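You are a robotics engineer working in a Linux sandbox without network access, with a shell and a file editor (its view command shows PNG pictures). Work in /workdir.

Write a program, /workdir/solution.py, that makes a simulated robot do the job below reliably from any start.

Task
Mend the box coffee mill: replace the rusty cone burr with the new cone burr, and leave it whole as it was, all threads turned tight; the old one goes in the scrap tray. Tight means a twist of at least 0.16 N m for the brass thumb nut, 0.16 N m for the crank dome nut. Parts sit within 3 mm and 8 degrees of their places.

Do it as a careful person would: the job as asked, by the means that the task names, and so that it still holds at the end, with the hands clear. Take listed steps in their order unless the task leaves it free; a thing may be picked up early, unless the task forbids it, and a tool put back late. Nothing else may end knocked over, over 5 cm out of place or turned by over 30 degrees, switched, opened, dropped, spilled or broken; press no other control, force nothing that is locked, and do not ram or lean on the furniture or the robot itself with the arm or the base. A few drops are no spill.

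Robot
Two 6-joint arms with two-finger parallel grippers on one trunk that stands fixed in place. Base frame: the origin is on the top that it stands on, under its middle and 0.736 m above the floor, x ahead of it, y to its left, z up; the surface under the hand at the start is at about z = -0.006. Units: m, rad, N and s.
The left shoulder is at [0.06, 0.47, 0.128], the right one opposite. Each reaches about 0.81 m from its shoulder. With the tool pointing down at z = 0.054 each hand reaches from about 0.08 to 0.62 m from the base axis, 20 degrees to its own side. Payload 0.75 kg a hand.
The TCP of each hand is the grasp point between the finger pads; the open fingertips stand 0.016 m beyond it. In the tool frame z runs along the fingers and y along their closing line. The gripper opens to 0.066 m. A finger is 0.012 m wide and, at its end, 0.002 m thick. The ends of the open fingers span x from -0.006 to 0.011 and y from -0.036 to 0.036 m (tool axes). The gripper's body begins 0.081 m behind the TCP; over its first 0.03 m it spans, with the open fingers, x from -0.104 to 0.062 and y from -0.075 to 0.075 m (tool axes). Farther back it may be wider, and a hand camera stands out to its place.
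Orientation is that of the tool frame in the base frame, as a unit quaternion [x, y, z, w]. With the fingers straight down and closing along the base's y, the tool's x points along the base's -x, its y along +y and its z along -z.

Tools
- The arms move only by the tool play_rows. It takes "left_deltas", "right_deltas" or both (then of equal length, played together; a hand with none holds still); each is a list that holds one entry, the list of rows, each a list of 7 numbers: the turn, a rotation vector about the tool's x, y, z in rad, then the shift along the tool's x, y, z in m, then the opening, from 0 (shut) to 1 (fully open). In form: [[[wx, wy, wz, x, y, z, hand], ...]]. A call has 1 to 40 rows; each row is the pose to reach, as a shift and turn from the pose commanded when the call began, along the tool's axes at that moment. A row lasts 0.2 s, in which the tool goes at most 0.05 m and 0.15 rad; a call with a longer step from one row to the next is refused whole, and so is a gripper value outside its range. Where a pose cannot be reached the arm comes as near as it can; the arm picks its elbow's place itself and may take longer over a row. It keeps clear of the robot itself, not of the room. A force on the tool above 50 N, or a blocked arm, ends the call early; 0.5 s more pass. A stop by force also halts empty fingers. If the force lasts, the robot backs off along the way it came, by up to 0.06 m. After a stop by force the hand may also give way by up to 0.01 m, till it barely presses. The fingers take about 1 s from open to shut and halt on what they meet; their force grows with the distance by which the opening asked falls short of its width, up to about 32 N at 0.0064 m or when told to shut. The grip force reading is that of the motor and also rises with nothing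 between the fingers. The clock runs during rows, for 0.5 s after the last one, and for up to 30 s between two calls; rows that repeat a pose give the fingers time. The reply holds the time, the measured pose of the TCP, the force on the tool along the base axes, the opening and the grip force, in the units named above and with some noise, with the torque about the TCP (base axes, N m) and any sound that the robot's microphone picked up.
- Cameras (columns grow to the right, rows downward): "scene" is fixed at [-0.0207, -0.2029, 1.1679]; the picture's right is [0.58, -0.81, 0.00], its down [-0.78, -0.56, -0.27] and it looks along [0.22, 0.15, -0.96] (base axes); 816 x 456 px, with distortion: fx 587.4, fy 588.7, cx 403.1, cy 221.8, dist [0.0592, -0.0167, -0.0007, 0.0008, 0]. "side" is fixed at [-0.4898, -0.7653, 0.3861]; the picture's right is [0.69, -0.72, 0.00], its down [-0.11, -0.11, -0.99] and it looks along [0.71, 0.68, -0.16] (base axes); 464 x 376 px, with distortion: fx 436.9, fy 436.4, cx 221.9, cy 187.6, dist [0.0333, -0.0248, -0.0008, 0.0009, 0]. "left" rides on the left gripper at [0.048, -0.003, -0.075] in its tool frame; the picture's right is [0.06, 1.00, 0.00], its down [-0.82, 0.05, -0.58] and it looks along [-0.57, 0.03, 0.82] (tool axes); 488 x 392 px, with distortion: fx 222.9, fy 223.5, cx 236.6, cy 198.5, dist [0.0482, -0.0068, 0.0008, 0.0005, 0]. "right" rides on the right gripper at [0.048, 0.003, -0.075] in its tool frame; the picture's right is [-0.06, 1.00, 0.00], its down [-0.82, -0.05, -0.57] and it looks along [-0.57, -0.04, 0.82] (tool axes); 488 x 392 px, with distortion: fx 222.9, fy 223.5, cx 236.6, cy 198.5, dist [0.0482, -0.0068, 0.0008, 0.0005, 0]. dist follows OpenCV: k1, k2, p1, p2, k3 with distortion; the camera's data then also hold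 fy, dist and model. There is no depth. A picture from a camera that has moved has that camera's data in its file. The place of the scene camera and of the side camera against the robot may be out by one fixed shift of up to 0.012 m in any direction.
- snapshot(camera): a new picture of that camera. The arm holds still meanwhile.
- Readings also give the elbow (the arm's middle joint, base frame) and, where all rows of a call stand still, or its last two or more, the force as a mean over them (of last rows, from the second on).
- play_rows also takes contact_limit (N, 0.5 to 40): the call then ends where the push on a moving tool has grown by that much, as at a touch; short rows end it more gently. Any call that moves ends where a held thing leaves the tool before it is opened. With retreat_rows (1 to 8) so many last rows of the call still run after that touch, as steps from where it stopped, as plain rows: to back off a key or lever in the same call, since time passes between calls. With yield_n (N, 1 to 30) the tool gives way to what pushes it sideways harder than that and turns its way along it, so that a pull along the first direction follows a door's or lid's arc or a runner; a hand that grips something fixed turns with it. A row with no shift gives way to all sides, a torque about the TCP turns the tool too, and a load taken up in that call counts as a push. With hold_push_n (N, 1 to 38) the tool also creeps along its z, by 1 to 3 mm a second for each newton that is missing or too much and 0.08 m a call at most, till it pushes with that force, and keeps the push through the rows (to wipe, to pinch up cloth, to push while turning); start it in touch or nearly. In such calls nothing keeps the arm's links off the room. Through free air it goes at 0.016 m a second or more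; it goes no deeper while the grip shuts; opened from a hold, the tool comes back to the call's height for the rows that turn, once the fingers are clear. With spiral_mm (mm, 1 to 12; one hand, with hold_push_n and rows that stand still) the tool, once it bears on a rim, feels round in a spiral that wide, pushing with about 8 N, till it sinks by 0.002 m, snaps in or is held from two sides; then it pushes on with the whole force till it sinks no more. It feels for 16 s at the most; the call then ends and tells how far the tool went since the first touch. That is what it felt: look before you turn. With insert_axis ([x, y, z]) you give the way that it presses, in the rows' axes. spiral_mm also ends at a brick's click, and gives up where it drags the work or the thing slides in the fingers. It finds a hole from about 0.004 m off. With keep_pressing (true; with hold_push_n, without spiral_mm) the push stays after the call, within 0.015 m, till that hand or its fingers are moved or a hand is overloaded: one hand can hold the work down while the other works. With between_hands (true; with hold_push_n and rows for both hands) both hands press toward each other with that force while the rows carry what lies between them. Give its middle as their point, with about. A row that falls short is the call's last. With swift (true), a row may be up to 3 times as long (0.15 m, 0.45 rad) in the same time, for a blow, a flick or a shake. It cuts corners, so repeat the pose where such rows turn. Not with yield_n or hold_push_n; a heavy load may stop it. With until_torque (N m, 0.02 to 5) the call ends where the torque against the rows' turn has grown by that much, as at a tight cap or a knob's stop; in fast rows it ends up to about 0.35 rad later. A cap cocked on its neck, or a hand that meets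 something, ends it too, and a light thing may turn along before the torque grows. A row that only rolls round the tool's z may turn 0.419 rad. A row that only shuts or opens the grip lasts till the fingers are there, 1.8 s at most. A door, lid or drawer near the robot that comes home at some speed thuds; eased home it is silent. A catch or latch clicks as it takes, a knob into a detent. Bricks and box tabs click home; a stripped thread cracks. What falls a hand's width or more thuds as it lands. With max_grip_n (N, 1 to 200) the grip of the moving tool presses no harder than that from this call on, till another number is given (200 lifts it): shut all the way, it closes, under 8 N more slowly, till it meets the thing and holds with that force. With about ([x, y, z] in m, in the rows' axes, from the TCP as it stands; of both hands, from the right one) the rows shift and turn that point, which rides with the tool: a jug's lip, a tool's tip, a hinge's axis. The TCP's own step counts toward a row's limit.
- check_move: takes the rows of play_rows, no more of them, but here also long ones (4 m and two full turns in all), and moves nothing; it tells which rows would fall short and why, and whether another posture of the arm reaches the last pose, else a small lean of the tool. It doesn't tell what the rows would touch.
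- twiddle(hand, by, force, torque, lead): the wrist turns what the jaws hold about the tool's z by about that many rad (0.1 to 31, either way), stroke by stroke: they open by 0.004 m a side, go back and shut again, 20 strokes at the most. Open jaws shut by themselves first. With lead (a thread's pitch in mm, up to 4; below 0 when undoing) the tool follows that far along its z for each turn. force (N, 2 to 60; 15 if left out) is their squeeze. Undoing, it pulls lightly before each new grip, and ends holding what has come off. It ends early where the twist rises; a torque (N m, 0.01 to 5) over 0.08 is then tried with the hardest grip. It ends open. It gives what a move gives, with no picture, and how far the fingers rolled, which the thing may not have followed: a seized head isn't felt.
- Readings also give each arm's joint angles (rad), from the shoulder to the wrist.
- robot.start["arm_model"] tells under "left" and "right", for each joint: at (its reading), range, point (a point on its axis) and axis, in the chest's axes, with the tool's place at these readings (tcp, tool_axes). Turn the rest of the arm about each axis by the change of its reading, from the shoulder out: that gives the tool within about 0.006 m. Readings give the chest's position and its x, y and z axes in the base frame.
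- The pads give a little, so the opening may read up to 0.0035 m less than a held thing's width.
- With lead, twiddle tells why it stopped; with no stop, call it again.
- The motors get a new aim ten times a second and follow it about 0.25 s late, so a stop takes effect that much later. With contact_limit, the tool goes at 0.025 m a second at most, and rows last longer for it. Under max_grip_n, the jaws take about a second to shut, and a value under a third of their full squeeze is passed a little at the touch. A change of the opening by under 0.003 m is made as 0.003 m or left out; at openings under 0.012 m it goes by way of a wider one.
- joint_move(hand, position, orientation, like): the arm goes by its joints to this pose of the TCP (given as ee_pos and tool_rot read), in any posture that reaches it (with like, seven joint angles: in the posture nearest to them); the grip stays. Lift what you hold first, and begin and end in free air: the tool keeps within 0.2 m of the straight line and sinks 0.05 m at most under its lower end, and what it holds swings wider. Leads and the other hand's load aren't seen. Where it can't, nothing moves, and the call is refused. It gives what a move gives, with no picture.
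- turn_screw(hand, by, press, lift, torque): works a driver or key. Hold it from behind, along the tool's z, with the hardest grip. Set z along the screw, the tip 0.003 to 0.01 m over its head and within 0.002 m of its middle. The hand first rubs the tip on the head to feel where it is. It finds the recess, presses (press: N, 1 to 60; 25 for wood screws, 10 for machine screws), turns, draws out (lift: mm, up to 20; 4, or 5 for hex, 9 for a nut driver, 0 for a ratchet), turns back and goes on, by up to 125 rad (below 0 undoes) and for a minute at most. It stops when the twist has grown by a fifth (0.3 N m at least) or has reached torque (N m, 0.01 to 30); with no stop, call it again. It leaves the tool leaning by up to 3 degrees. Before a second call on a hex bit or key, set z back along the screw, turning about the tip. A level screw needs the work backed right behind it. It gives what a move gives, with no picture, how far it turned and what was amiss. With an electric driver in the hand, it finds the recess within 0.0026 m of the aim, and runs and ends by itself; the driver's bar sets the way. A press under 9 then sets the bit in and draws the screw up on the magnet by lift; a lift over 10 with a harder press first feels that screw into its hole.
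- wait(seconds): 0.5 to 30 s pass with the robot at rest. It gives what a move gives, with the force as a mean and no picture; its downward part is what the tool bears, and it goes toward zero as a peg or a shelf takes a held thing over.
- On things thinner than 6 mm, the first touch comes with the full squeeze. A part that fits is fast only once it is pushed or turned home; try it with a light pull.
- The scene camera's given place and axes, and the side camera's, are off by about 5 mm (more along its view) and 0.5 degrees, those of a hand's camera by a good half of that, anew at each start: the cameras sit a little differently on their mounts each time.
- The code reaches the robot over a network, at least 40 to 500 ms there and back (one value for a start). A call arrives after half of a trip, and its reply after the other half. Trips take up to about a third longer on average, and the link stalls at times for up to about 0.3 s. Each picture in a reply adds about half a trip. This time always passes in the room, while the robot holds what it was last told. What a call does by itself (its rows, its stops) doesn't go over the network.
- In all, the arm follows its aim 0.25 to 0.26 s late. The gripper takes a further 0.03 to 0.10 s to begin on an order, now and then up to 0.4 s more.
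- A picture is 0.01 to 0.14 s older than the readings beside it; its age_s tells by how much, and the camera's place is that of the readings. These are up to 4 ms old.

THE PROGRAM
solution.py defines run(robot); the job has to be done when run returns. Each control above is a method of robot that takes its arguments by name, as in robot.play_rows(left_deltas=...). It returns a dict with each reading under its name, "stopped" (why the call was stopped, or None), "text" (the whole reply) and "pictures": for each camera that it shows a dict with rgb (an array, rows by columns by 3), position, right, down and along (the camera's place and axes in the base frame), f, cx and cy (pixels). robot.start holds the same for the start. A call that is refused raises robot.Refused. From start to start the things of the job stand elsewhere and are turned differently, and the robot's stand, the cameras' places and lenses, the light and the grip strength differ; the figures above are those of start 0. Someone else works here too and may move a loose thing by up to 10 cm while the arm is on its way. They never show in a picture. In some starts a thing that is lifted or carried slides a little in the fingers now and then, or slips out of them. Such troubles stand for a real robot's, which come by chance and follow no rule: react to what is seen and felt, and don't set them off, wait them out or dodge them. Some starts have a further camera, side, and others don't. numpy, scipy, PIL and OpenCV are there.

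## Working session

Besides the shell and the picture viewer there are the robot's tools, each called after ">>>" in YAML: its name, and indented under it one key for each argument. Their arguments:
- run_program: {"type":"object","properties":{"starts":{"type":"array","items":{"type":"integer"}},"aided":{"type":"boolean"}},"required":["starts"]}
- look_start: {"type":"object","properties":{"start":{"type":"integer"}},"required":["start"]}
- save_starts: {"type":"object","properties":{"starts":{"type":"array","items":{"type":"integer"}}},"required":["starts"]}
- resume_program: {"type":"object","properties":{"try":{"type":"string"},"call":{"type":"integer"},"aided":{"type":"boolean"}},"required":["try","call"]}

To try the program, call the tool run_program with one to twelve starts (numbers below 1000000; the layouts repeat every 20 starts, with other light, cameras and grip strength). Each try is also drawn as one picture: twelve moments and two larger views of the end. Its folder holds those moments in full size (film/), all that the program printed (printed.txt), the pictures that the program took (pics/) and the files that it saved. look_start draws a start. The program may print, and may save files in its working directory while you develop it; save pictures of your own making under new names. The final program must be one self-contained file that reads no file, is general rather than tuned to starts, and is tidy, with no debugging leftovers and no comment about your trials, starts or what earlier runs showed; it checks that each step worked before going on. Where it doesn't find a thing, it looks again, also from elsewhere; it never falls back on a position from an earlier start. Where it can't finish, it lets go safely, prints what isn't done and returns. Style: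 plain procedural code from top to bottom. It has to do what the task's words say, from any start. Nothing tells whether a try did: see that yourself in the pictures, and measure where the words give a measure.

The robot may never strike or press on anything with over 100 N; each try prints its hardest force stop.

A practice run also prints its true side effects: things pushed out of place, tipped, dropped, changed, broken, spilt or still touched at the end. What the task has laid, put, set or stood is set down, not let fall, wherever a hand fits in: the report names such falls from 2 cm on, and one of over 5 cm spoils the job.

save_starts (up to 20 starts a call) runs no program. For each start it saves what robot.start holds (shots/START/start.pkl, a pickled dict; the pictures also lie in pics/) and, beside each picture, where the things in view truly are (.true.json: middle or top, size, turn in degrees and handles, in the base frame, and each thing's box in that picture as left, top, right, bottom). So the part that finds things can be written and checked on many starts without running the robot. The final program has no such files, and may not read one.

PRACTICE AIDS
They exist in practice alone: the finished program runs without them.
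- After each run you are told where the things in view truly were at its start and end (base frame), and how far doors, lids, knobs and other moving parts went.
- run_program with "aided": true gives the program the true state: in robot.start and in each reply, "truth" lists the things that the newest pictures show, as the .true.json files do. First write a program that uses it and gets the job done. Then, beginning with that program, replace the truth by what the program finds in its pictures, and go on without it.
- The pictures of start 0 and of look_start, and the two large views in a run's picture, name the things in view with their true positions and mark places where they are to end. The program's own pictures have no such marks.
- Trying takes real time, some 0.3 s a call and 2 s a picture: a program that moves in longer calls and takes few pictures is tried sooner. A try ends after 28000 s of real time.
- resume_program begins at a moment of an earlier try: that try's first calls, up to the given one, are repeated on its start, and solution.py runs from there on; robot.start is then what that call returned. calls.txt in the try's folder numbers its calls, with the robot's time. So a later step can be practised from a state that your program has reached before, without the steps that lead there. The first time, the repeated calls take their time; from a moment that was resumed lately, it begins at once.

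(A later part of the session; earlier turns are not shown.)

```bash
cd /workdir && cat src/50_move.py src/60_find.py src/70_plan.py
```

```text
# ---------------------------------------------------------------- moving

JOINT_SLACK = np.array([0.06, 0.06, 0.08, 0.15, 0.2, 0.15]) * DEG
REST = {"left": pointing_down((0.24, 0.44, 0.32), 0), "right": pointing_down((0.24, -0.44, 0.32), 0)}


def take_readings(w, reply):
    for hand, arm in w.arms.items():
        T = pose(reply[hand + "_ee_pos"], Rotation.from_quat(reply[hand + "_tool_rot"]).as_rotvec())
        q = inverse(arm, T, np.array(reply[hand + "_joint angles"])[arm.used])[0]
        kept = np.exp(-np.abs(q - arm.q).max() / 0.3)
        rows = w.rows[hand + " slack"]
        w.errors[hand + " slack"] *= kept
        w.cov[rows, :] *= kept
        w.cov[:, rows] *= kept
        loosen(w, hand + " slack", JOINT_SLACK * np.sqrt(1 - kept ** 2))
        arm.q, arm.width = q, reply[hand + "_gripper_width"]
        arm.force = np.array(reply.get(hand + "_mean force", reply[hand + "_ft_force"]))
    return reply


def reach_to(arm, T):
    return np.hypot(*(T[:2, 3] - arm.points[0, :2]))


def commanded(arm, q, strain):
    """The pose to command for the joints to rest at q; strain (-1 to 1) is how hard each presses on its friction."""
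    band = np.array([2.5, 26 * reach_to(arm, forward(arm, q)[0]), 6.5, 3, 3.5, 2.5]) * 1e-3
    return forward(arm, q + band * (strain - (0, 1, 1.4, 0, 0, 0)))[0]


def send(w, hand, rows, **options):
    """Plays rows; tells whether the stop on torque ended them."""
    arm = w.arms[hand]
    reply = take_readings(w, w.robot.play_rows(**{hand + "_deltas": [np.array(rows).tolist()]}, **options))
    if reply["stopped"] and "until_torque" not in options:
        arm.strain = np.array([0, 1.0, 1, 0, 0, 0])
        raise Trouble(reply["stopped"])
    return bool(reply["stopped"])


def play(w, hand, joints, **options):
    """Takes the arm through true joint angles, allowing for its errors and friction."""
    arm = w.arms[hand]
    for first in range(0, len(joints), 30):
        before, rows = true_joints(w, hand), []
        error, back = before - arm.q, inv(commanded(arm, arm.q, arm.strain))
        strain = np.zeros(6)
        for q in joints[first:first + 30]:
            strain, before = np.clip(strain + (q - before) / 0.004, -1, 1), q
            last = untwist(rows[-1][:6]) if rows else np.eye(4)
            rows += [[*twist(T), arm.opening] for T in between(last, back @ commanded(arm, q - error, strain), 0.048, 0.14)]
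        arm.strain = strain
        send(w, hand, rows, **options)


def between(a, b, step=0.028, turn=0.1):
    """Poses along the straight way from a to b, without a."""
    spin, shift = twist(inv(a) @ b)[:3], b[:3, 3] - a[:3, 3]
    count = int(max(np.linalg.norm(shift) / step, np.linalg.norm(spin) / turn)) + 1
    return [pose(shift * i / count) @ a @ pose(turn=spin * i / count) for i in range(1, count + 1)]


def posture(arm, T, q=None):
    """Joint angles for a pose, and how far the fingers had to lean outward to get there."""
    out = T[:2, 3] - arm.points[0, :2]
    bearing = np.arctan2(out[1], out[0])
    if q is None:
        q = np.array([bearing, 0.2, 1.3, 0, 1.6, wrap(bearing - heading_of(T))])
    tips = pose(apply(T, (0, 0, TIP)))
    for lean in np.array([0, 1, 2, 3, 4, 6, 8, 11, 14, 18, 22, 28, 35, 45]) * DEG:
        leant = tips @ pose(turn=lean * np.array([np.sin(bearing), -np.cos(bearing), 0])) @ inv(tips) @ T
        if np.linalg.norm(apply(leant, arm.wrist) - arm.points[1]) < arm.span:
            break
    q, possible = inverse(arm, leant, q)
    return q, lean if possible else np.inf


def joints_along(arm, q, poses):
    joints = [q]
    for T in poses:
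        joints.append(posture(arm, T, joints[-1])[0])
    return joints[1:]


def move(w, hand, T, step=0.028, turn=0.1, **options):
    play(w, hand, joints_along(w.arms[hand], true_joints(w, hand), between(where(w, hand), T, step, turn)), **options)


def travel(w, hand, T):
    """Rises above the mill, swings over with the arm drawn in, and comes down to T."""
    other = HANDS[hand == "left"]
    if T is not REST[hand] and np.linalg.norm(where(w, other)[:2, 3] - REST[other][:2, 3]) > 0.08:
        travel(w, other, REST[other])
    arm, now = w.arms[hand], where(w, hand)
    hang = now[2, 3] - where(w, arm.holds)[2, 3] if arm.holds else TIP
    height = (0.205 if w.parent.get("crank", "mill") == "mill" else 0.19) * w.scale + 0.015 + hang
    up = [true_joints(w, hand)]
    up += joints_along(arm, up[0], between(now, raised(now, max(height - now[2, 3], 0))))
    down = [posture(arm, T)[0]]
    down += joints_along(arm, down[0], between(T, raised(T, max(height - T[2, 3], 0))))
    change = down[-1] - up[-1]
    distance = np.linalg.norm(T[:2, 3] - now[:2, 3])
    share = np.linspace(0, 1, int(max(distance / 0.02, abs(change[5]) / 0.08)) + 2)[1:-1, None]
    across = up[-1] + change * (1 - np.cos(np.pi * share)) / 2
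    drawn_in = (posture(arm, REST[hand])[0] - across) * (0, 1, 1, 1, 1, 0)
    play(w, hand, up[1:] + list(across + min(distance, 0.4) * np.sin(np.pi * share) * drawn_in) + down[::-1])


def nudge(w, hand, T, point, level=1.5 * MM, rows=1, **options):
    """Brings a point (tool axes) to where it would be with the tool at T, if possible by the wrist alone."""
    q = true_joints(w, hand)
    now, slopes, _ = forward(w.arms[hand], q)
    carry = adjoint(pose(-apply(now, point)) @ now)
    slopes, miss = carry @ slopes, carry @ twist(inv(now) @ T)
    joints, aims = ([3, 4, 5], [2, 3, 4]) if abs(miss[5]) < level else ([1, 3, 4, 5], [2, 3, 4, 5])
    step = np.zeros(6)
    step[joints] = np.linalg.solve(slopes[np.ix_(aims, joints)], miss[aims])
    if np.hypot(*(miss - slopes @ step)[:2]) > 1.2 * DEG or np.abs(step).max() > 0.05:
        step = posture(w.arms[hand], T, q)[0] - q
    play(w, hand, [q + step] * rows, **options)


def in_place(w, hand, steps, **options):
    """Rolls the wrist and works the fingers, by (angle, opening) pairs, while the rest of the arm
    stands still. A positive angle is clockwise seen from above."""
    arm = w.arms[hand]
    eased = inv(commanded(arm, arm.q, arm.strain)) @ commanded(arm, arm.q, np.zeros(6))
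    rows = [[*twist(eased), arm.opening]] if arm.strain.any() else []
    rows += [[*twist(eased @ pose(turn=(0, 0, angle))), width / FULL_OPENING] for angle, width in steps]
    arm.strain, arm.opening = np.zeros(6), rows[-1][6]
    return send(w, hand, rows, **options)


def grip(w, hand, width, force=200):
    in_place(w, hand, [(0, width)] * 2, max_grip_n=force)
    return w.arms[hand].width


# ---------------------------------------------------------------- finding things on the table

CELL = 2 * MM
GRID = np.stack(np.meshgrid(np.arange(-0.16, 0.68, CELL), np.arange(-0.7, 0.8, CELL), indexing="ij"), -1)

# The round patch that gives a thing away from above: stuff, radius, place (mm), and the turns to try (degrees).
PATCHES = {
    "mill": (WOOD, 80, (0, 0, 70), range(0, 360, 15)),
    "tray": (BLUE, 48, (0, 0, 15), range(0, 180, 20)),
    "rusty burr": (RUST, 15, (0, 0, 18), [0]),
    "new burr": (MIRROR, 15, (0, 0, 0), [0]),
    "ring burr": (MIRROR, 26, (0, 0, 0), [0]),
    "hopper": (RED, 39, (0, 0, 55), range(0, 180, 20)),
    "near thumb nut": (BRASS, 13, (0, 0, 12), [0]),
    "far thumb nut": (BRASS, 13, (0, 0, 12), [0]),
    "crank": (BEECH, 13, (90, 0, 28), range(0, 360, 15)),
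    "dome nut": (MIRROR, 13, (0, 0, 0), [0]),
}


def cell_of(points):
    index = np.round((np.asarray(points)[..., :2] - GRID[0, 0]) / CELL).astype(int)
    return tuple(np.moveaxis(np.clip(index, 0, np.array(GRID.shape[:2]) - 1), -1, 0))


def blurred(cells, radius):
    return cv2.GaussianBlur(cells.astype(np.float32), (0, 0), radius / CELL)


def distance_to(cells):
    return cv2.distanceTransform((~cells).astype(np.uint8), cv2.DIST_L2, 5) * CELL


def from_above(w, pic, height):
    """The tones of a picture laid out on a level above the table, and the cells that it shows."""
    level = np.full(GRID.shape[:2], where(w, "table")[2, 3] + height)
    points = apply(inv(where(w, pic["camera"])), np.dstack([GRID, level]))
    uv = project(pic, points).astype(np.float32)
    hidden = cv2.remap(pic["hidden"], uv, None, cv2.INTER_NEAREST, borderValue=1)
    colour = cv2.remap(pic["soft"], uv, None, cv2.INTER_LINEAR, borderMode=cv2.BORDER_REPLICATE)
    return tones(colour), (hidden == 0) & (points[..., 2] > 0.03)


def bare_table(w, pic):
    """The cells where a picture shows nothing but the table (smooth regions of its tone), and that tone."""
    tone, shown = from_above(w, pic, 0)
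    steepness = np.linalg.norm(np.gradient(blurred(tone * (3, 3, 1), 2.5 * MM), axis=(0, 1)), axis=(0, 3))
    eye = where(w, pic["camera"])[:2, 3] if w.parent[pic["camera"]] else (0.15, 0)
    near = shown & (np.linalg.norm(GRID - eye, axis=2) < 0.3)
    smooth = shown & (steepness < 0.01 + 2 * np.percentile(steepness[near], 30))
    usual = np.median(tone[near & smooth & (likeness(tone, ROOM) > 0.5)], axis=0)
    count, labels, stats, _ = cv2.connectedComponentsWithStats((distance_to(~smooth) > 5 * MM).astype(np.uint8))
    regions = [i for i in range(1, count) if stats[i, cv2.CC_STAT_AREA] > 2000
               and (np.abs(np.median(tone[labels == i], axis=0) - usual) < (0.025, 0.025, 0.45)).all()]
    return distance_to(np.isin(labels, regions)) < 7 * MM, usual


def bulky(bare):
    """The cells under large things, which are taken to be tall too."""
    return distance_to(distance_to(bare) > 0.062) < 0.064


def likely_places(w, pic, name, region):
    """Where a picture shows lone patches of a thing's stuff and size, with their merits, the best first."""
    stuff, radius, place, _ = PATCHES[name]
    tone, shown = from_above(w, pic, place[2] * MM)
    bare, usual = bare_table(w, pic)

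    def around(cells, distance):
        shifts = np.round(distance * MM / CELL * np.exp(1j * np.arange(0, 360, 15) * DEG))
        return np.mean([np.roll(cells, (int(s.real), int(s.imag)), (0, 1)) for s in shifts], axis=0)

    if stuff == MIRROR:
        grey = (np.abs(tone - usual * (0.6, 0.6, 1)) < (0.06, 0.06, 0.6)).all(2)
        merit = blurred(grey & shown & ~bare, 0.7 * radius * MM) ** 2 * around(bare, radius + 16)
    else:
        suits = np.maximum(likeness(tone, stuff), likeness(tone, RED) * (name == "mill"))
        merit = blurred(suits * shown * ~bare, 0.6 * radius * MM)
        merit *= (1 - 0.8 * around(merit, 1.9 * radius)) * (blurred(bare, 0.08) > 0.1)
    merit *= region
    places, least = [], max(0.15, 0.5 * merit.max())
    while len(places) < 4 and merit.max() > least:
        best = np.unravel_index(merit.argmax(), merit.shape)
        places.append((merit[best], GRID[best]))
        merit[np.linalg.norm(GRID - GRID[best], axis=2) < 2 * radius * MM] = 0
    return places


def stand(w, name, T, sigmas):
    """Notes that a thing stands upright on the table, under the pose T."""
    attach(w, name, "table", upright((*T[:2, 3], where(w, "table")[2, 3]), yaw_of(T)), sigmas)


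def sightings(w, pic, name, region):
    """Upright poses in which a picture may show a thing, with their merits, the best first."""
    _, _, place, turns = PATCHES[name]
    found = []
    for merit, spot in likely_places(w, pic, name, region):
        fits = []
        for turn in turns:
            guess = imagined(w)
            stand(guess, name, upright((*spot, 0), turn * DEG) @ pose(-np.array(place) * MM),
                  doubt(0, 6, 6, 0) if len(turns) > 1 else doubt(0, 0, 3, 0))
            seen = match(guess, pic, name)
            learn(guess, *seen.update)
            fits.append((merit * seen.share, where(guess, name)))
        found.append(max(fits, key=lambda pair: pair[0]))
    return sorted(found, key=lambda pair: -pair[0])


# ---------------------------------------------------------------- choosing hands, grips and places

NUTS = ("dome nut", "near thumb nut", "far thumb nut")
STROKE = 1.6  # rad that the wrist rolls in one stroke on a nut
MAST_RADIUS = 0.022
CLUTTER_HEIGHT = 0.08

# In millimetres: where the fingertips go, the opening on the way there, the width
# that they close on, and how far above its seat the part is clear of the mill.
GRIPS = {part: SimpleNamespace(tips=np.array(tips) * MM, opening=opening * MM, width=width * MM, clear=clear * MM)
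         for part, tips, opening, width, clear in [
    ("dome nut", (0, 0, 5), 36, 23.5, 10.2),
    ("crank", (34, 0, 2.5), 30, 12, 22.2),
    ("near thumb nut", (0, 0, 5.5), 34, 23.5, 11.7),
    ("far thumb nut", (0, 0, 5.5), 34, 23.5, 11.7),
    ("hopper", (-33.7, 0, 52.5), 20, 4, 96),
    ("ring burr", (0, 0, 9), 66, 50, 92.2),
    ("rusty burr", (0, 0, 21), 40, 21.3, 92.2),
    ("new burr", (0, 0, 21), 40, 21.3, 92.2)]}


def ways_to_grip(w, part):
    """Tool poses in the part's frame."""
    sides = {"hopper": [(-90, 13), (90, -13)], "crank": [(180, 0)]}.get(part, [(0, 0)])
    return [pointing_down(GRIPS[part].tips * w.scale, heading * DEG, ahead * DEG, aside * DEG) @ pose((-1.5 * MM, 0, -TIP))
            for heading, aside in sides for ahead in ([0] if part in NUTS else [0, 10, -10, 20])]


def turns_round(count):
    return [upright((0, 0, 0), 2 * np.pi * i / count) for i in range(count)]


def symmetries(part):
    return turns_round({"hopper": 2, "crank": 1}.get(part, 24))


def map_table(w, pic):
    """Notes how far each cell is from anything at all, from unknown things, and from tall unknown things."""
    bare, _ = bare_table(w, pic)
    to_camera = inv(where(w, pic["camera"]))
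    known = [solid for name in SHAPES if name in w.parent
             for solid in placed(SHAPES[name], to_camera @ where(w, name), w.scale)]
    rays = apply(to_camera @ where(w, "table"), np.c_[GRID[~bare], np.zeros((~bare).sum())])
    covered = np.zeros_like(bare)
    covered[~bare] = cast(known, rays[:, :2] / rays[:, 2:])[1] != ROOM
    unknown = ~bare & (distance_to(covered) > 0.022)
    tall = bulky(~unknown)
    w.room, w.to_unknown, w.to_tall = distance_to(~bare), distance_to(unknown), distance_to(tall) - distance_to(~tall)


def clearance(w, balls, part):
    """How far balls stay from the camera's mast and from all things but one part."""
    centres, cells = balls[..., :3], cell_of(balls)
    gap = np.minimum(np.linalg.norm(centres[..., :2], axis=-1) - MAST_RADIUS, w.to_tall[cells] + 0.1 * centres[..., 2])
    gap = np.minimum(gap, np.hypot(w.to_unknown[cells], np.maximum(centres[..., 2] - CLUTTER_HEIGHT, 0)))
    for name in SHAPES:
        if name != part and name in w.parent:
            for solid, _, back in placed(SHAPES[name], where(w, name), w.scale):
                points = apply(back, centres)
                if "profile" in solid:
                    points[..., 0], points[..., 1] = np.hypot(points[..., 0], points[..., 1]), 0
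                outside = points - np.clip(points, solid["low"], solid["high"])
                gap = np.minimum(gap, np.linalg.norm(outside, axis=-1) * MM * w.scale)
    return gap - balls[..., 3]


def crowding(w, balls, part):
    return np.exp(1.5 - np.maximum(clearance(w, balls, part), -0.05) / 0.015).sum(-1)


def awkwardness(w, hand, part, at, grasp):
    """The cost of holding a part at a pose, with the lift and the twists that go with that."""
    tools, arm = [at @ grasp], w.arms[hand]
    if at[2, 3] > 0.05:
        tools.append(raised(at, GRIPS[part].clear * w.scale) @ grasp)
        if part in (*NUTS, "new burr"):
            tools += [at @ upright((0, 0, 0), side * STROKE / 2) @ grasp for side in (-1, 1)]
    costs = []
    for T in tools:
        q, lean = posture(arm, T)
        strain = 0.5 * lean / DEG + 6 * max(0.9 - q[2], 0) + 0.1 * q[5] ** 2 + 3 * tilt_of(T @ np.diag([1, -1, -1, 1]))
        costs.append(strain + crowding(w, hand_balls(T, GRIPS[part].opening), part))
    return np.mean(costs)


def free_spots(w, hand, part, grasp):
    """A few of the roomiest poses on the table for a part that the hand holds."""
    arm, spots = w.arms[hand], GRID[::8, ::8][w.room[::8, ::8] > 0.02]
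    out = spots - arm.points[0, :2]
    near = np.abs(np.linalg.norm(out, axis=1) - 0.36) < 0.14
    spots, out = np.c_[spots[near], np.zeros((near.sum(), 2))], out[near]
    detour = 3 * np.linalg.norm(spots[:, :2] - where(w, "mill")[:2, 3], axis=1) + 3 * np.linalg.norm(out, axis=1)
    length, radius = {"hopper": ((-0.06, 0.06), 0.04), "crank": ((0, 0.09), 0.015),
                      "ring burr": ((0, 0), 0.028)}.get(part, ((0, 0), 0.015))
    best = []
    for turn in turns_round(12) if len(spots) else []:
        at = raised(turn, where(w, "table")[2, 3])
        footprint = spots[:, None] + np.c_[apply(at, np.outer(np.linspace(*length, 4), (1, 0, 0))), [radius] * 4]
        room = np.minimum(w.room[cell_of(footprint)] - radius, clearance(w, footprint, part)).min(1)
        cost = np.exp(3 - room / 0.015) + crowding(w, spots[:, None] + hand_balls(at @ grasp, GRIPS[part].opening), part)
        cost += detour + 0.3 * wrap(np.arctan2(out[:, 1], out[:, 0]) - heading_of(at @ grasp)) ** 2
        best.append((cost.min(), pose(spots[cost.argmin(), :3]) @ at))
    return sorted(best, key=lambda pair: pair[0])[:3]


def best_goal(w, hand, part, grasp, place):
    """The cheapest pose, with its cost, in which to put a part on the "mill", the "tray" or the "table"."""
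    if place == "table":
        goals = free_spots(w, hand, part, grasp)
    else:
        middle = seat_of(w, part) if place == "mill" else raised(where(w, "tray"), 3.5 * MM)
        goals = [(0, middle @ turn) for turn in symmetries(part)]
    costs = [(extra + awkwardness(w, hand, part, at, grasp), at) for extra, at in goals]
    return min(costs, key=lambda pair: pair[0], default=(np.inf, None))


def choose_grip(w, part, place):
    """The hand and the grasp that suit both where a part is and where it is to go."""
    options = []
    for hand in HANDS:
        for grasp in ways_to_grip(w, part):
            there = best_goal(w, hand, part, grasp, place)[0]
            options += [(there + awkwardness(w, hand, part, where(w, part) @ turn, grasp), hand, turn @ grasp)
                        for turn in symmetries(part)]
    cost, hand, grasp = min(options, key=lambda option: option[0])
    L("plan", part, place, hand, f"cost {cost:.1f} other {min(o[0] for o in options if o[1] != hand):.1f} heading {heading_of(where(w, part) @ grasp)/DEG:.0f} lean {180-tilt_of(grasp)/DEG:.0f}", posture(w.arms[hand], where(w, part) @ grasp))  #DEV
    if not np.isfinite(cost):
        raise Trouble(f"neither hand can take the {part} to the {place}")
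    return hand, grasp
```

```bash
cd /workdir && cat src/80_work.py src/90_run.py
```

```text
# ---------------------------------------------------------------- keeping an eye on things

def about_axis(part, degrees):
    """Round parts show no turn, so none is looked for."""
    return degrees if part in ("mill", "tray", "hopper", "crank") else 0


def see(w, pic, name):
    if w.parent[name] == "table":
        creep, jump = doubt(0, about_axis(name, 0.7), 1, 0), doubt(0, about_axis(name, 8), 8, 0)
    elif w.parent[name] in HANDS:
        creep, jump = doubt(0.2, about_axis(name, 0.3), 0.15, 0.15), doubt(6, about_axis(name, 4), 3, 3)
    else:
        creep, jump = doubt(0, 0, 0, 0.7), doubt(6, about_axis(name, 5), 2, 4)
    return track(w, pic, name, creep, jump)


def look(w, hand, *names):
    """Measures things in a new picture from a hand; they must all be where they are thought to be."""
    pic = snapshot(w, hand)
    for name in names:
        if not see(w, pic, name):
            raise Trouble(f"the {name} is not where it was expected")


def watched(w, part):
    """What has to be measured to know where a part is."""
    return ["mill"] * (w.parent[part] == "mill") + [part] * (part not in w.seated)


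def look_at(w, point, distance=0.1):
    """Takes a picture of a point from the hand and the side that suit it best."""
    views = [(hand, pointing_down(point, heading * DEG) @ pose((0.02, 0, -distance)))
             for hand in HANDS for heading in range(0, 360, 20)]
    hand, T = min(views, key=lambda view: awkwardness(w, view[0], "ring burr", np.eye(4), view[1]))
    w.arms[hand].opening = 1.0
    travel(w, hand, T)
    return snapshot(w, hand)


def overview(w):
    for hand in HANDS:
        if np.linalg.norm(where(w, hand)[:3, 3] - REST[hand][:3, 3]) > 0.04:
            travel(w, hand, REST[hand])
    return snapshot(w, "scene")


def search_pictures(w):
    """The view from above first, then the hands' views of the table all round."""
    yield overview(w)
    for x, y in [(0.22, -0.28), (0.1, -0.18), (0.36, -0.1), (0.36, 0.1), (0.1, 0.18), (0.28, 0.3)]:
        yield look_at(w, (x, y, 0), 0.31)


def find(w, name):
    """Looks for a thing that stands on the table, and makes sure of it from close by."""
    w.parent.pop(name, None)
    region = np.ones(GRID.shape[:2])
    for other in SHAPES:
        if other in w.parent and name != "mill" and other != "tray":
            region *= np.linalg.norm(GRID - where(w, other)[:2, 3], axis=2) > 0.03
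    for pic in search_pictures(w):
        for merit, T in sightings(w, pic, name, region):
            L("sighting", name, f"{merit:.2f}", fmt(T))  #DEV
            if merit < 0.12:
                break
            closer = look_at(w, T[:3, 3], {"mill": 0.27, "tray": 0.17, "hopper": 0.19}.get(name, 0.14))
            for _, again in sightings(w, closer, name, region)[:2]:
                stand(w, name, again, doubt(0, about_axis(name, 3), 10, 0 if name == "mill" else 2))
                if track(w, closer, name, np.zeros(6), np.zeros(6), 0.38):
                    see(w, pic, name)
                    return
                del w.parent[name]
    raise Trouble(f"the {name} is nowhere to be seen")


def survey(w):
    """Calibrates the cameras and the arms, and finds the mill, the tray and the new burr."""
    overview(w)
    for hand in HANDS:
        calibrate_camera(w, hand)
    find(w, "mill")
    for hand, side in zip(HANDS, (-1, 1)):
        for heading in side * np.array([0.5, 1.25, 2.0]):
            travel(w, hand, pointing_down(where(w, "mill")[:3, 3], heading) @ pose((0.04, 0, -0.26)))
            see(w, snapshot(w, hand), "mill")
    for name in ("tray", "new burr"):
        find(w, name)


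# ---------------------------------------------------------------- taking and leaving parts

def offset(w, part):
    """Where a part is, from its seat."""
    return where(w, part)[:3, 3] - seat_of(w, part)[:3, 3]


def close_in(w, hand, T):
    """Brings the fingertips to within a millimetre of where they are with the tool at T."""
    for _ in range(5):
        miss = apply(T, (0, 0, TIP)) - apply(where(w, hand), (0, 0, TIP))
        if miss[2] > 2 * MM or miss[2] < -0.02:
            move(w, hand, raised(T, 0.015))
            move(w, hand, T, 0.006)
        elif np.hypot(*miss[:2]) > MM or miss[2] < -1.5 * MM:
            nudge(w, hand, T, (0, 0, TIP), level=2 * MM if miss[2] > 0 else 1.5 * MM)
        else:
            return


def reach_for(w, hand, part, grasp):
    """Puts the open fingers round a part, looking at it on the way."""
    w.arms[hand].opening = GRIPS[part].opening / FULL_OPENING
    travel(w, hand, raised(where(w, part) @ grasp, 0.08))
    look(w, hand, *watched(w, part))
    move(w, hand, raised(where(w, part) @ grasp, 0.035))
    look(w, hand, *watched(w, part))
    close_in(w, hand, where(w, part) @ grasp)
    look(w, hand, *watched(w, part))
    close_in(w, hand, where(w, part) @ grasp)


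def take_hold(w, hand, part):
    if abs(grip(w, hand, 0) - GRIPS[part].width * w.scale) > 3 * MM:
        raise Trouble(f"the fingers did not close on the {part}")
    attach(w, part, hand, where(w, part), doubt(1, about_axis(part, 2), 1.5, 1))
    w.arms[hand].holds = part
    look(w, hand, part)


def let_go(w, hand, part, place):
    """Opens the fingers, draws back, and makes sure that the part stands."""
    at = where(w, part)
    grip(w, hand, GRIPS[part].opening)
    w.arms[hand].holds = None
    if place == "mill":
        attach(w, part, "mill", at, doubt(2, about_axis(part, 2), 1, 1))
    else:
        attach(w, part, "table", upright(at[:3, 3], yaw_of(at)), doubt(0, about_axis(part, 2), 2, 2))
    move(w, hand, raised(where(w, hand), 0.04), 0.012)
    look(w, hand, *watched(w, part))


def holding(w, part, T):
    """The tool's pose that puts the held part at T."""
    return T @ inv(w.local[part])


def over_seat(w, part, height, turn):
    return holding(w, part, raised(seat_of(w, part), height) @ upright((0, 0, 0), turn))


def pushing(w, hand, force=3):
    return dict(hold_push_n=force, insert_axis=(-where(w, hand)[2, :3]).tolist())


def lift_off(w, hand, part):
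    """Draws a part up off its pin in stages, and puts it back if the mill comes along."""
    turn, start = yaw_of(inv(seat_of(w, part)) @ where(w, part)), offset(w, part)[2]
    top = GRIPS[part].clear * w.scale + 0.008
    for _ in range(12):
        height = offset(w, part)[2]
        if height > top - 0.004:
            return
        move(w, hand, over_seat(w, part, min(height + 0.008 + 0.6 * (height - start), top + 0.004), turn), 0.006)
        pic, guess = snapshot(w, hand), imagined(w)
        track(guess, pic, "mill", doubt(2, 1, 3, 5), doubt(5, 3, 6, 10))
        if (seat_of(guess, part) - seat_of(w, part))[2, 3] > 4 * MM:
            move(w, hand, over_seat(w, part, start, turn), 0.004)
            raise Trouble(f"the {part} sticks on the mill")
        if not (see(w, pic, "mill") and see(w, pic, part)):
            raise Trouble(f"the {part} has not come up with the hand")
    raise Trouble(f"the {part} does not come clear of the mill")


def set_down(w, hand, part, place):
    """Stands the held part on the table or in the tray."""
    _, goal = best_goal(w, hand, part, inv(w.local[part]), place)
    if goal is None:
        raise Trouble(f"there is no room for the {part}")
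    travel(w, hand, holding(w, part, raised(goal, 0.09)))
    look(w, hand, part, *["tray"] * (place == "tray"))
    if place == "tray":
        goal = upright(where(w, "tray")[:3, 3] + (0, 0, 3.5 * MM), yaw_of(goal))
    move(w, hand, holding(w, part, raised(goal, 0.02)))
    move(w, hand, holding(w, part, raised(goal, 3 * MM)), 0.006)
    in_place(w, hand, [(0, 0)] * 3, **pushing(w, hand))
    let_go(w, hand, part, place)


def line_up(w, hand, part, height, turn, within=0.7 * MM):
    """Brings a held part down to a height over its seat, and into line with it."""
    move(w, hand, over_seat(w, part, height, turn), 0.006)
    for _ in range(6):
        look(w, hand, "mill", part)
        miss = offset(w, part)
        askew = abs(wrap(yaw_of(inv(seat_of(w, part)) @ where(w, part)) - turn)) * 0.075 * (part == "hopper")
        if np.hypot(*miss[:2]) + askew / 2 < within:
            return
        nudge(w, hand, over_seat(w, part, min(height, miss[2]), turn), w.local[part][:3, 3], level=2.5 * MM)


def work_down(w, hand, part, height, turn, twists):
    """Pushes a part lightly, steering and twisting it, until it has sunk under a height; gives its last turn."""
    for extra in twists:
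        T = over_seat(w, part, offset(w, part)[2], turn + extra * DEG)
        if part == "new burr":
            move(w, hand, T, turn=0.04, **pushing(w, hand))
        else:
            nudge(w, hand, T, w.local[part][:3, 3], rows=3, **pushing(w, hand))
        look(w, hand, "mill", part)
        if offset(w, part)[2] < height:
            return yaw_of(inv(seat_of(w, part)) @ where(w, part))
    raise Trouble(f"the {part} does not go on")


def slide_on(w, hand, part):
    """Threads the held part over its pin and takes it down as far as it goes unturned."""
    turn = yaw_of(inv(seat_of(w, part)) @ best_goal(w, hand, part, inv(w.local[part]), "mill")[1])
    mm, top = MM * w.scale, GRIPS[part].clear * w.scale
    if part == "new burr":
        turn += 48 * DEG
    travel(w, hand, over_seat(w, part, top + 0.025, turn))
    look(w, hand, "mill", part)
    line_up(w, hand, part, top + 4 * MM, turn, (3 if part in ("hopper", "ring burr") else 0.8) * MM)
    if part in NUTS:
        work_down(w, hand, part, top - 3 * MM, turn, [0] * 8)
        return
    if part == "new burr":
        line_up(w, hand, part, 84 * mm, turn, 1.5 * MM)
        line_up(w, hand, part, 73 * mm, turn, MM)
        turn = work_down(w, hand, part, 64 * mm, turn, [*range(0, -100, -12), *range(-90, 1, 10), *range(-5, -100, -10)])
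    elif part == "hopper":
        line_up(w, hand, part, 65 * mm, turn, 3 * MM)
        line_up(w, hand, part, 46 * mm, turn)
        work_down(w, hand, part, 37 * mm, turn, [0, 0, 0.6, -0.6, 0, 1, -1, 0])
    elif part == "crank":
        work_down(w, hand, part, 2.5 * MM, turn, [0, 0, 0, 4, -4, 0, 8, -8, 0])
    if part != "crank":
        line_up(w, hand, part, 33 * mm if part != "hopper" else 18 * mm, turn, 2 * MM)
        line_up(w, hand, part, 4 * mm, turn, MM)
        work_down(w, hand, part, 1.8 * MM, turn, [0, 0, 0])


# ---------------------------------------------------------------- nuts

def round_nut(w, part, grasp, sense):
    """The tool's pose at the start of a stroke; sense is 1 to do a nut up and -1 to undo it."""
    return upright(seat_of(w, part)[:3, 3], yaw_of(where(w, part))) @ grasp @ pose(turn=(0, 0, -sense * STROKE / 2))


def spin_nut(w, hand, part, grasp, sense, force):
    """Gives a nut three strokes and tells how high above its seat it is then."""
    close_in(w, hand, round_nut(w, part, grasp, sense))
    angles = np.linspace(0, sense * STROKE, 5)
    stroke = [(angle, 0) for angle in angles] + [(angle, GRIPS[part].opening) for angle in angles[::-1]]
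    in_place(w, hand, stroke * 3, max_grip_n=force)
    look(w, hand, "mill", part)
    return offset(w, part)[2]


def undo_nut(w, hand, part, grasp):
    """Turns a nut until it no longer rises."""
    attach(w, part, "mill", where(w, part), doubt(0, 0, 0, 1))
    move(w, hand, round_nut(w, part, grasp, -1))
    heights = [0, 0]
    for _ in range(18):
        heights.append(spin_nut(w, hand, part, grasp, -1, 200))
        if heights[-1] > 3 * MM and heights[-1] - heights[-3] < 0.5 * MM:
            return
    raise Trouble(f"the {part} does not come undone")


def do_up_nut(w, hand, part):
    raise Trouble("not written")


# ---------------------------------------------------------------- the job

def take_off(w, part):
    place = "tray" if part == "rusty burr" else "table"
    hand, grasp = choose_grip(w, part, place)
    reach_for(w, hand, part, grasp)
    if part in NUTS:
        undo_nut(w, hand, part, grasp)
        move(w, hand, raised(where(w, part) @ grasp, 0.015))
        close_in(w, hand, where(w, part) @ grasp)
    take_hold(w, hand, part)
    lift_off(w, hand, part)
    set_down(w, hand, part, place)


def put_on(w, part):
    hand, grasp = choose_grip(w, part, "mill")
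    reach_for(w, hand, part, grasp)
    take_hold(w, hand, part)
    slide_on(w, hand, part)
    if part in NUTS:
        do_up_nut(w, hand, part)
    else:
        let_go(w, hand, part, "mill")


def run(robot):
    w = make_world(robot)
    survey(w)
    map_table(w, overview(w))
    for part in ("dome nut", "crank", "near thumb nut", "far thumb nut", "hopper", "ring burr", "rusty burr"):
        if part == "crank":
            attach(w, part, "mill", seat_of(w, part) @ pose((0, 0, MM), (0, 5 * DEG, 0)), doubt(3, 5, 1, 1))
        take_off(w, part)
    for part in ("new burr", "ring burr", "hopper", "near thumb nut", "far thumb nut", "crank", "dome nut"):
        put_on(w, part)
    overview(w)
```

```bash
cd /workdir && cat dev/hooks.py dev/e12.py tmp/ll.sh
```

```text
# ======================= DEV HOOKS
import os as _os, pickle as _pk, time as _tm, traceback as _tb
np.set_printoptions(suppress=True, linewidth=200, precision=1)
_D = SimpleNamespace(f=None, n=0, t=0, truth={}, w=None, pic=None, rec=None)
def L(*a):
    print(f"[{_D.n} {_D.t:.0f}s]", *a, file=_D.f, flush=True)
_NM = {"mill": "box coffee mill", "rusty burr": "rusty cone burr", "new burr": "new cone burr", "ring burr": "ring burr", "hopper": "bean hopper", "near thumb nut": "brass thumb nut", "far thumb nut": "brass thumb nut", "crank": "mill crank", "dome nut": "crank dome nut", "tray": "scrap tray"}
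_CE = {"mill": (0, 0, 94.2), "rusty burr": (0, 0, 15.5), "new burr": (0, 0, 15.5), "ring burr": (0, 0, 11), "hopper": (0, 0, 33.2), "near thumb nut": (0, 0, 7), "far thumb nut": (0, 0, 7), "crank": (45.5, 0, 19.5), "dome nut": (0, 0, 9.25), "tray": (0, 0, 13.5)}
def fmt(T):
    return f"{T[:3,3]*1000} yaw {yaw_of(T)/DEG:.1f} lean {T[:2,2]/DEG}" + (" FLIP" if T[2,2] < 0 else "")
def tru(w, name):
    c = _D.truth.get(_NM.get(name))
    if not c or name not in w.parent: return ""
    p = apply(where(w, name), np.array(_CE[name]) * MM * w.scale)
    t = min(c, key=lambda t: np.linalg.norm(t["centre"] - p))
    return f"| est-true {(p - t['centre'])*1000} tyaw {t['yaw']} ttilt {t['tilt']}"
class _Rob:
    def __init__(s, r):
        s.r = r; s.start = r.start; s.Refused = r.Refused; s.note(r.start)
    def note(s, rep):
        new = {}
        for t in rep.get("truth") or []: new.setdefault(t["name"], []).append(t)
        if new: _D.truth = new
        _D.t = rep.get("time_s", _D.t)
    def __getattr__(s, k):
        def call(**a):
            try: rep = getattr(s.r, k)(**a)
            except s.r.Refused as e:
                L("REFUSED", k, e); raise
            _D.n += 1; s.note(rep)
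            _pk.dump((k, a, {x: (y if x != "pictures" else {c: {**p, "rgb": cv2.imencode(".png", p["rgb"], [cv2.IMWRITE_PNG_COMPRESSION, 1])[1]} for c, p in y.items()}) for x, y in rep.items()}), _D.rec); _D.rec.flush()
            if k != "snapshot":
                h = a.get("hand") or ("right" if "right_deltas" in a else "left")
                ex = {x: y for x, y in rep.items() if y and not x.startswith(("left_", "right_", "chest", "stops so far", "time_s", "text", "truth", "pictures")) and "joints allow" not in x}
                rows = a.get(h + "_deltas", [[]])[0]
                L("  .", k, h[0], len(rows), np.array(rows[-1][:6]) * [57.3, 57.3, 57.3, 1e3, 1e3, 1e3] if rows else "", {x: y for x, y in a.items() if "deltas" not in x and x != "hand"} or "", "p", np.array(rep.get(h + "_ee_pos", [0])) * 1000, "F", rep.get(h + "_ft_force"), "Tz", rep.get(h + "_ft_torque", [0])[-1], "w", rep.get(h + "_gripper_width"), "q6", rep.get(h + "_joint angles", [0])[-1], "!" + str(ex)[:150] if ex else "")
            return rep
        return call
def _flush():
    pic = _D.pic
    if pic is None: return
    im = cv2.resize((255 * (pic["rgb"][..., ::-1] / 255.) ** .7).astype(np.uint8), None, fx=2, fy=2, interpolation=cv2.INTER_CUBIC)
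    for P, hit in pic.get("marks", [])[-4:]:
        for p, h in zip(project(pic, P), hit):
            cv2.circle(im, (int(p[0] * 2 + 1), int(p[1] * 2 + 1)), 1, (0, 255, 0) if h > .25 else (255, 0, 255), -1)
    cv2.imwrite(f"ov/{pic['n']:04d}_{pic['camera'][0]}.jpg", im, [cv2.IMWRITE_JPEG_QUALITY, 88]); _D.pic = None
_snapshot = snapshot
def snapshot(w, camera):
    _flush(); _D.w = w; pic = _snapshot(w, camera); pic["n"] = _D.n; _D.pic = pic
    _pk.dump({k: v for k, v in vars(w).items() if k not in ("robot", "room", "to_unknown", "to_tall")}, open(f"st/{_D.n:04d}.pkl", "wb"))
    return pic
def _tracked(w, pic, name, fits, jumped, ok):
    f = fits[int(jumped)]; st = f.update[2]
    rel = f"rel {twist(inv(seat_of(w, name)) @ upright((0, 0, 0), 0) @ where(w, name))[2]/DEG:.1f}d {offset(w, name) * 1000} tilt {tilt_of(where(w, name))/DEG:.1f}" if name in SEATS and "mill" in w.parent and np.hypot(*offset(w, name)[:2]) < 0.03 else fmt(where(w, name))
    L("see" if w is _D.w else "guess", pic["camera"][0], name, "OK" if ok else "NO", f"JUMP({fits[0].share:.2f})" * int(jumped), f"{f.share:.2f} chi {np.sqrt(st@np.linalg.solve(f.update[1], st)):.1f}", st * [57.3, 57.3, 57.3, 1e3, 1e3, 1e3] if jumped else "", rel, f"s {w.scale:.3f}" if name == "mill" else "", tru(w, name))
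def _wrap(name):
    fn = globals().get(name)
    if fn is None: return
    def g(w, *a, **k):
        L(">>", name, *[x for x in a if isinstance(x, (str, float, int))]); r = fn(w, *a, **k)
        if name == "calibrate_camera": L("<<", r)
        return r
    globals()[name] = g
for _n in "calibrate_camera survey find take_off put_on take_hold undo_nut do_up_nut tighten lift_off set_down slide_on work_down let_go recover".split(): _wrap(_n)
def load_world(robot, path):
    w = SimpleNamespace(**_pk.load(open(path, "rb"))); w.robot = robot
    m = _os.path.dirname(path) + "/map.pkl"
    if _os.path.exists(m): w.room, w.to_unknown, w.to_tall = _pk.load(open(m, "rb")); _pk.dump((w.room, w.to_unknown, w.to_tall), open("st/map.pkl", "wb"))
    _D.w = w; take_readings(w, robot.start); return w
_map_table = map_table
def map_table(w, pic):
    _map_table(w, pic); _pk.dump((w.room, w.to_unknown, w.to_tall), open("st/map.pkl", "wb"))
_run = run
def run(robot):
    _os.makedirs("ov", exist_ok=True); _os.makedirs("st", exist_ok=True); cv2.setNumThreads(1)
    _D.f = open("log.txt", "w"); _D.rec = open("rec.pkl", "wb"); _pk.dump(robot.start, _D.rec); t = _tm.time(); c = _tm.process_time()
    try: _run(_Rob(robot))
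    except Exception:
        L(_tb.format_exc()); print("CRASH", _tb.format_exc()[-300:])
    _flush(); L("real", _tm.time() - t, "cpu", _tm.process_time() - c)
def T_(name):
    return [(t["centre"], t["foot_top_z"], t["yaw"], t["tilt"]) for t in _D.truth.get(_NM[name], [])]
def run(robot):
    w = load_world(robot, "/workdir/runs/017_start4/st/0063.pkl"); h = "left"
    for hh in HANDS: w.arms[hh].wrist, w.arms[hh].span = np.array([0, 0, -0.2]), 0.599
    map_table(w, snapshot(w, "scene")); w.to_tall += 1
    let_go(w, h, "hopper", "mill"); part = "near thumb nut"
    hand, grasp = choose_grip(w, part, "mill")
    reach_for(w, hand, part, grasp); take_hold(w, hand, part); slide_on(w, hand, part)
    in_place(w, h, [(a, 0) for a in (0.2, 0.4, 0.6, 0.8)], hold_push_n=3); look(w, h, "mill", part)
    head = heading_of(where(w, h)) + 0.8
    grip(w, h, 0.034); w.arms[h].holds = None
    attach(w, part, "mill", raised(upright(seat_of(w, part)[:3, 3], head), offset(w, part)[2]), doubt(0, 0, 0, 1)); grasp = ways_to_grip(w, part)[0]
    move(w, h, round_nut(w, part, grasp, 1))
    for i in range(10):
        spin_nut(w, h, part, grasp, 1, 8); L(T_(part)[0], T_("mill"))
#!/bin/bash
# ll.sh drop-pattern width [dir]
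d=${3:-$(ls -d /workdir/runs/* | tail -1)}
grep -v "${1:-@@@}" $d/log.txt | sed 's/  */ /g; s/\[ /[/g; s/ \]/]/g; s/ | est-true / d/; s/ tyaw / ty/; s/ ttilt / tt/; s/play_rows //; s/, /,/g' | cut -c1-${2:-170}
```

```bash
cd /workdir && tmp/ll.sh "see l mill OK" 210 runs/020_start4 | tail -32
```

```text
[28 984s] see l near thumb nut OK 0.71 chi 0.2 rel -0.2d [-0.7 -0.5 14.2] tilt 1.2 d[2.8 1.3 -1.3] ty-16.0 tt1
[29 986s] . l 3 [-0.2 -0.1 -0.2 -0.4 0.7 0.] {'hold_push_n': 3,'insert_axis': [0.024864383867398827,0.005136501487594378,0.9996776374248667]} p [202.7 74. 157.1] F [2.3,-4.9,8.2] Tz -0.04 w 0.0245 q6 0.656 
[30 986s] see l near thumb nut OK 0.71 chi 0.2 rel -0.0d [-0.7 -0.5 14.1] tilt 1.2 d[2.8 1.2 -1.4] ty-16.0 tt1
[31 988s] . l 3 [-0.2 -0.1 0.1 -0.3 0.8 0.] {'hold_push_n': 3,'insert_axis': [0.025226252994275448,0.005089974432768616,0.9996688093164368]} p [202.6 74. 157.] F [0.4,-3.3,7.4] Tz -0.01 w 0.0245 q6 0.66 
[32 988s] see l near thumb nut OK 0.71 chi 0.2 rel -0.1d [-0.7 -0.5 14.] tilt 0.8 d[3.1 1.1 -1.5] ty-16.0 tt1
[33 991s] . l 3 [-0.2 -0.1 -0.2 -0.3 0.8 0.] {'hold_push_n': 3,'insert_axis': [0.031126251387147436,-0.0017931969539842834,0.9995138522898361]} p [202.7 74. 157.] F [1.2,-6.1,7.7] Tz 0.01 w 0.0245 q6 0.66 
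[34 991s] see l near thumb nut OK 0.71 chi 0.1 rel -0.1d [-0.7 -0.5 14.] tilt 0.8 d[3.1 1.1 -1.5] ty-16.0 tt1
[35 993s] . l 3 [-0.2 -0.1 -0.1 -0.3 0.7 0.] {'hold_push_n': 3,'insert_axis': [0.031345979619791645,-0.0018117084724117243,0.999506952088922]} p [202.8 74.3 156.9] F [0.2,-5.0,6.5] Tz 0.03 w 0.0245 q6 0.665 
[36 993s] see l near thumb nut OK 0.68 chi 0.1 rel -0.0d [-0.5 -0.2 14.] tilt 0.7 d[3.3 1.3 -1.5] ty-16.0 tt1
[37 995s] . l 3 [-0.1 -0.1 0.1 -0.3 0.2 0.] {'hold_push_n': 3,'insert_axis': [0.033644544627953826,-0.0054112131879254345,0.9994192130375584]} p [203. 74.3 156.9] F [1.4,-6.1,6.8] Tz 0.02 w 0.0245 q6 0.665 
[38 995s] see l near thumb nut OK 0.68 chi 0.1 rel 0.0d [-0.3 -0.1 14.1] tilt 0.6 d[3.5 1.3 -1.4] ty-16.0 tt1
[38 995s] Traceback (most recent call last):
 File "solution.py",line 1465,in run
 try: _run(_Rob(robot))
 ~~~~^^^^^^^^^^^^^
 File "solution.py",line 1380,in run
 reach_for(w,hand,part,grasp); take_hold(w,hand,part); slide_on(w,hand,part)
 ~~~~~~~~^^^^^^^^^^^^^^^
 File "solution.py",line 1448,in g
 L(">>",name,*[x for x in a if isinstance(x,(str,float,int))]); r = fn(w,*a,**k)
 ~~^^^^^^^^^^^^
 File "solution.py",line 1284,in slide_on
 work_down(w,hand,part,top - 3 * MM,turn,[0] * 8)
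 ~~~~~~~~~^^^^^^^^^^^^^^^^^^^^^^^^^^^^^^^^^^^^^^^^^^^^
 File "solution.py",line 1448,in g
 L(">>",name,*[x for x in a if isinstance(x,(str,float,int))]); r = fn(w,*a,**k)
 ~~^^^^^^^^^^^^
 File "solution.py",line 1271,in work_down
 raise Trouble(f"the {part} does not go on")
<run_path>.Trouble: the near thumb nut does not go on

[38 995s] real 74.47943687438965 cpu 6.854234898
```

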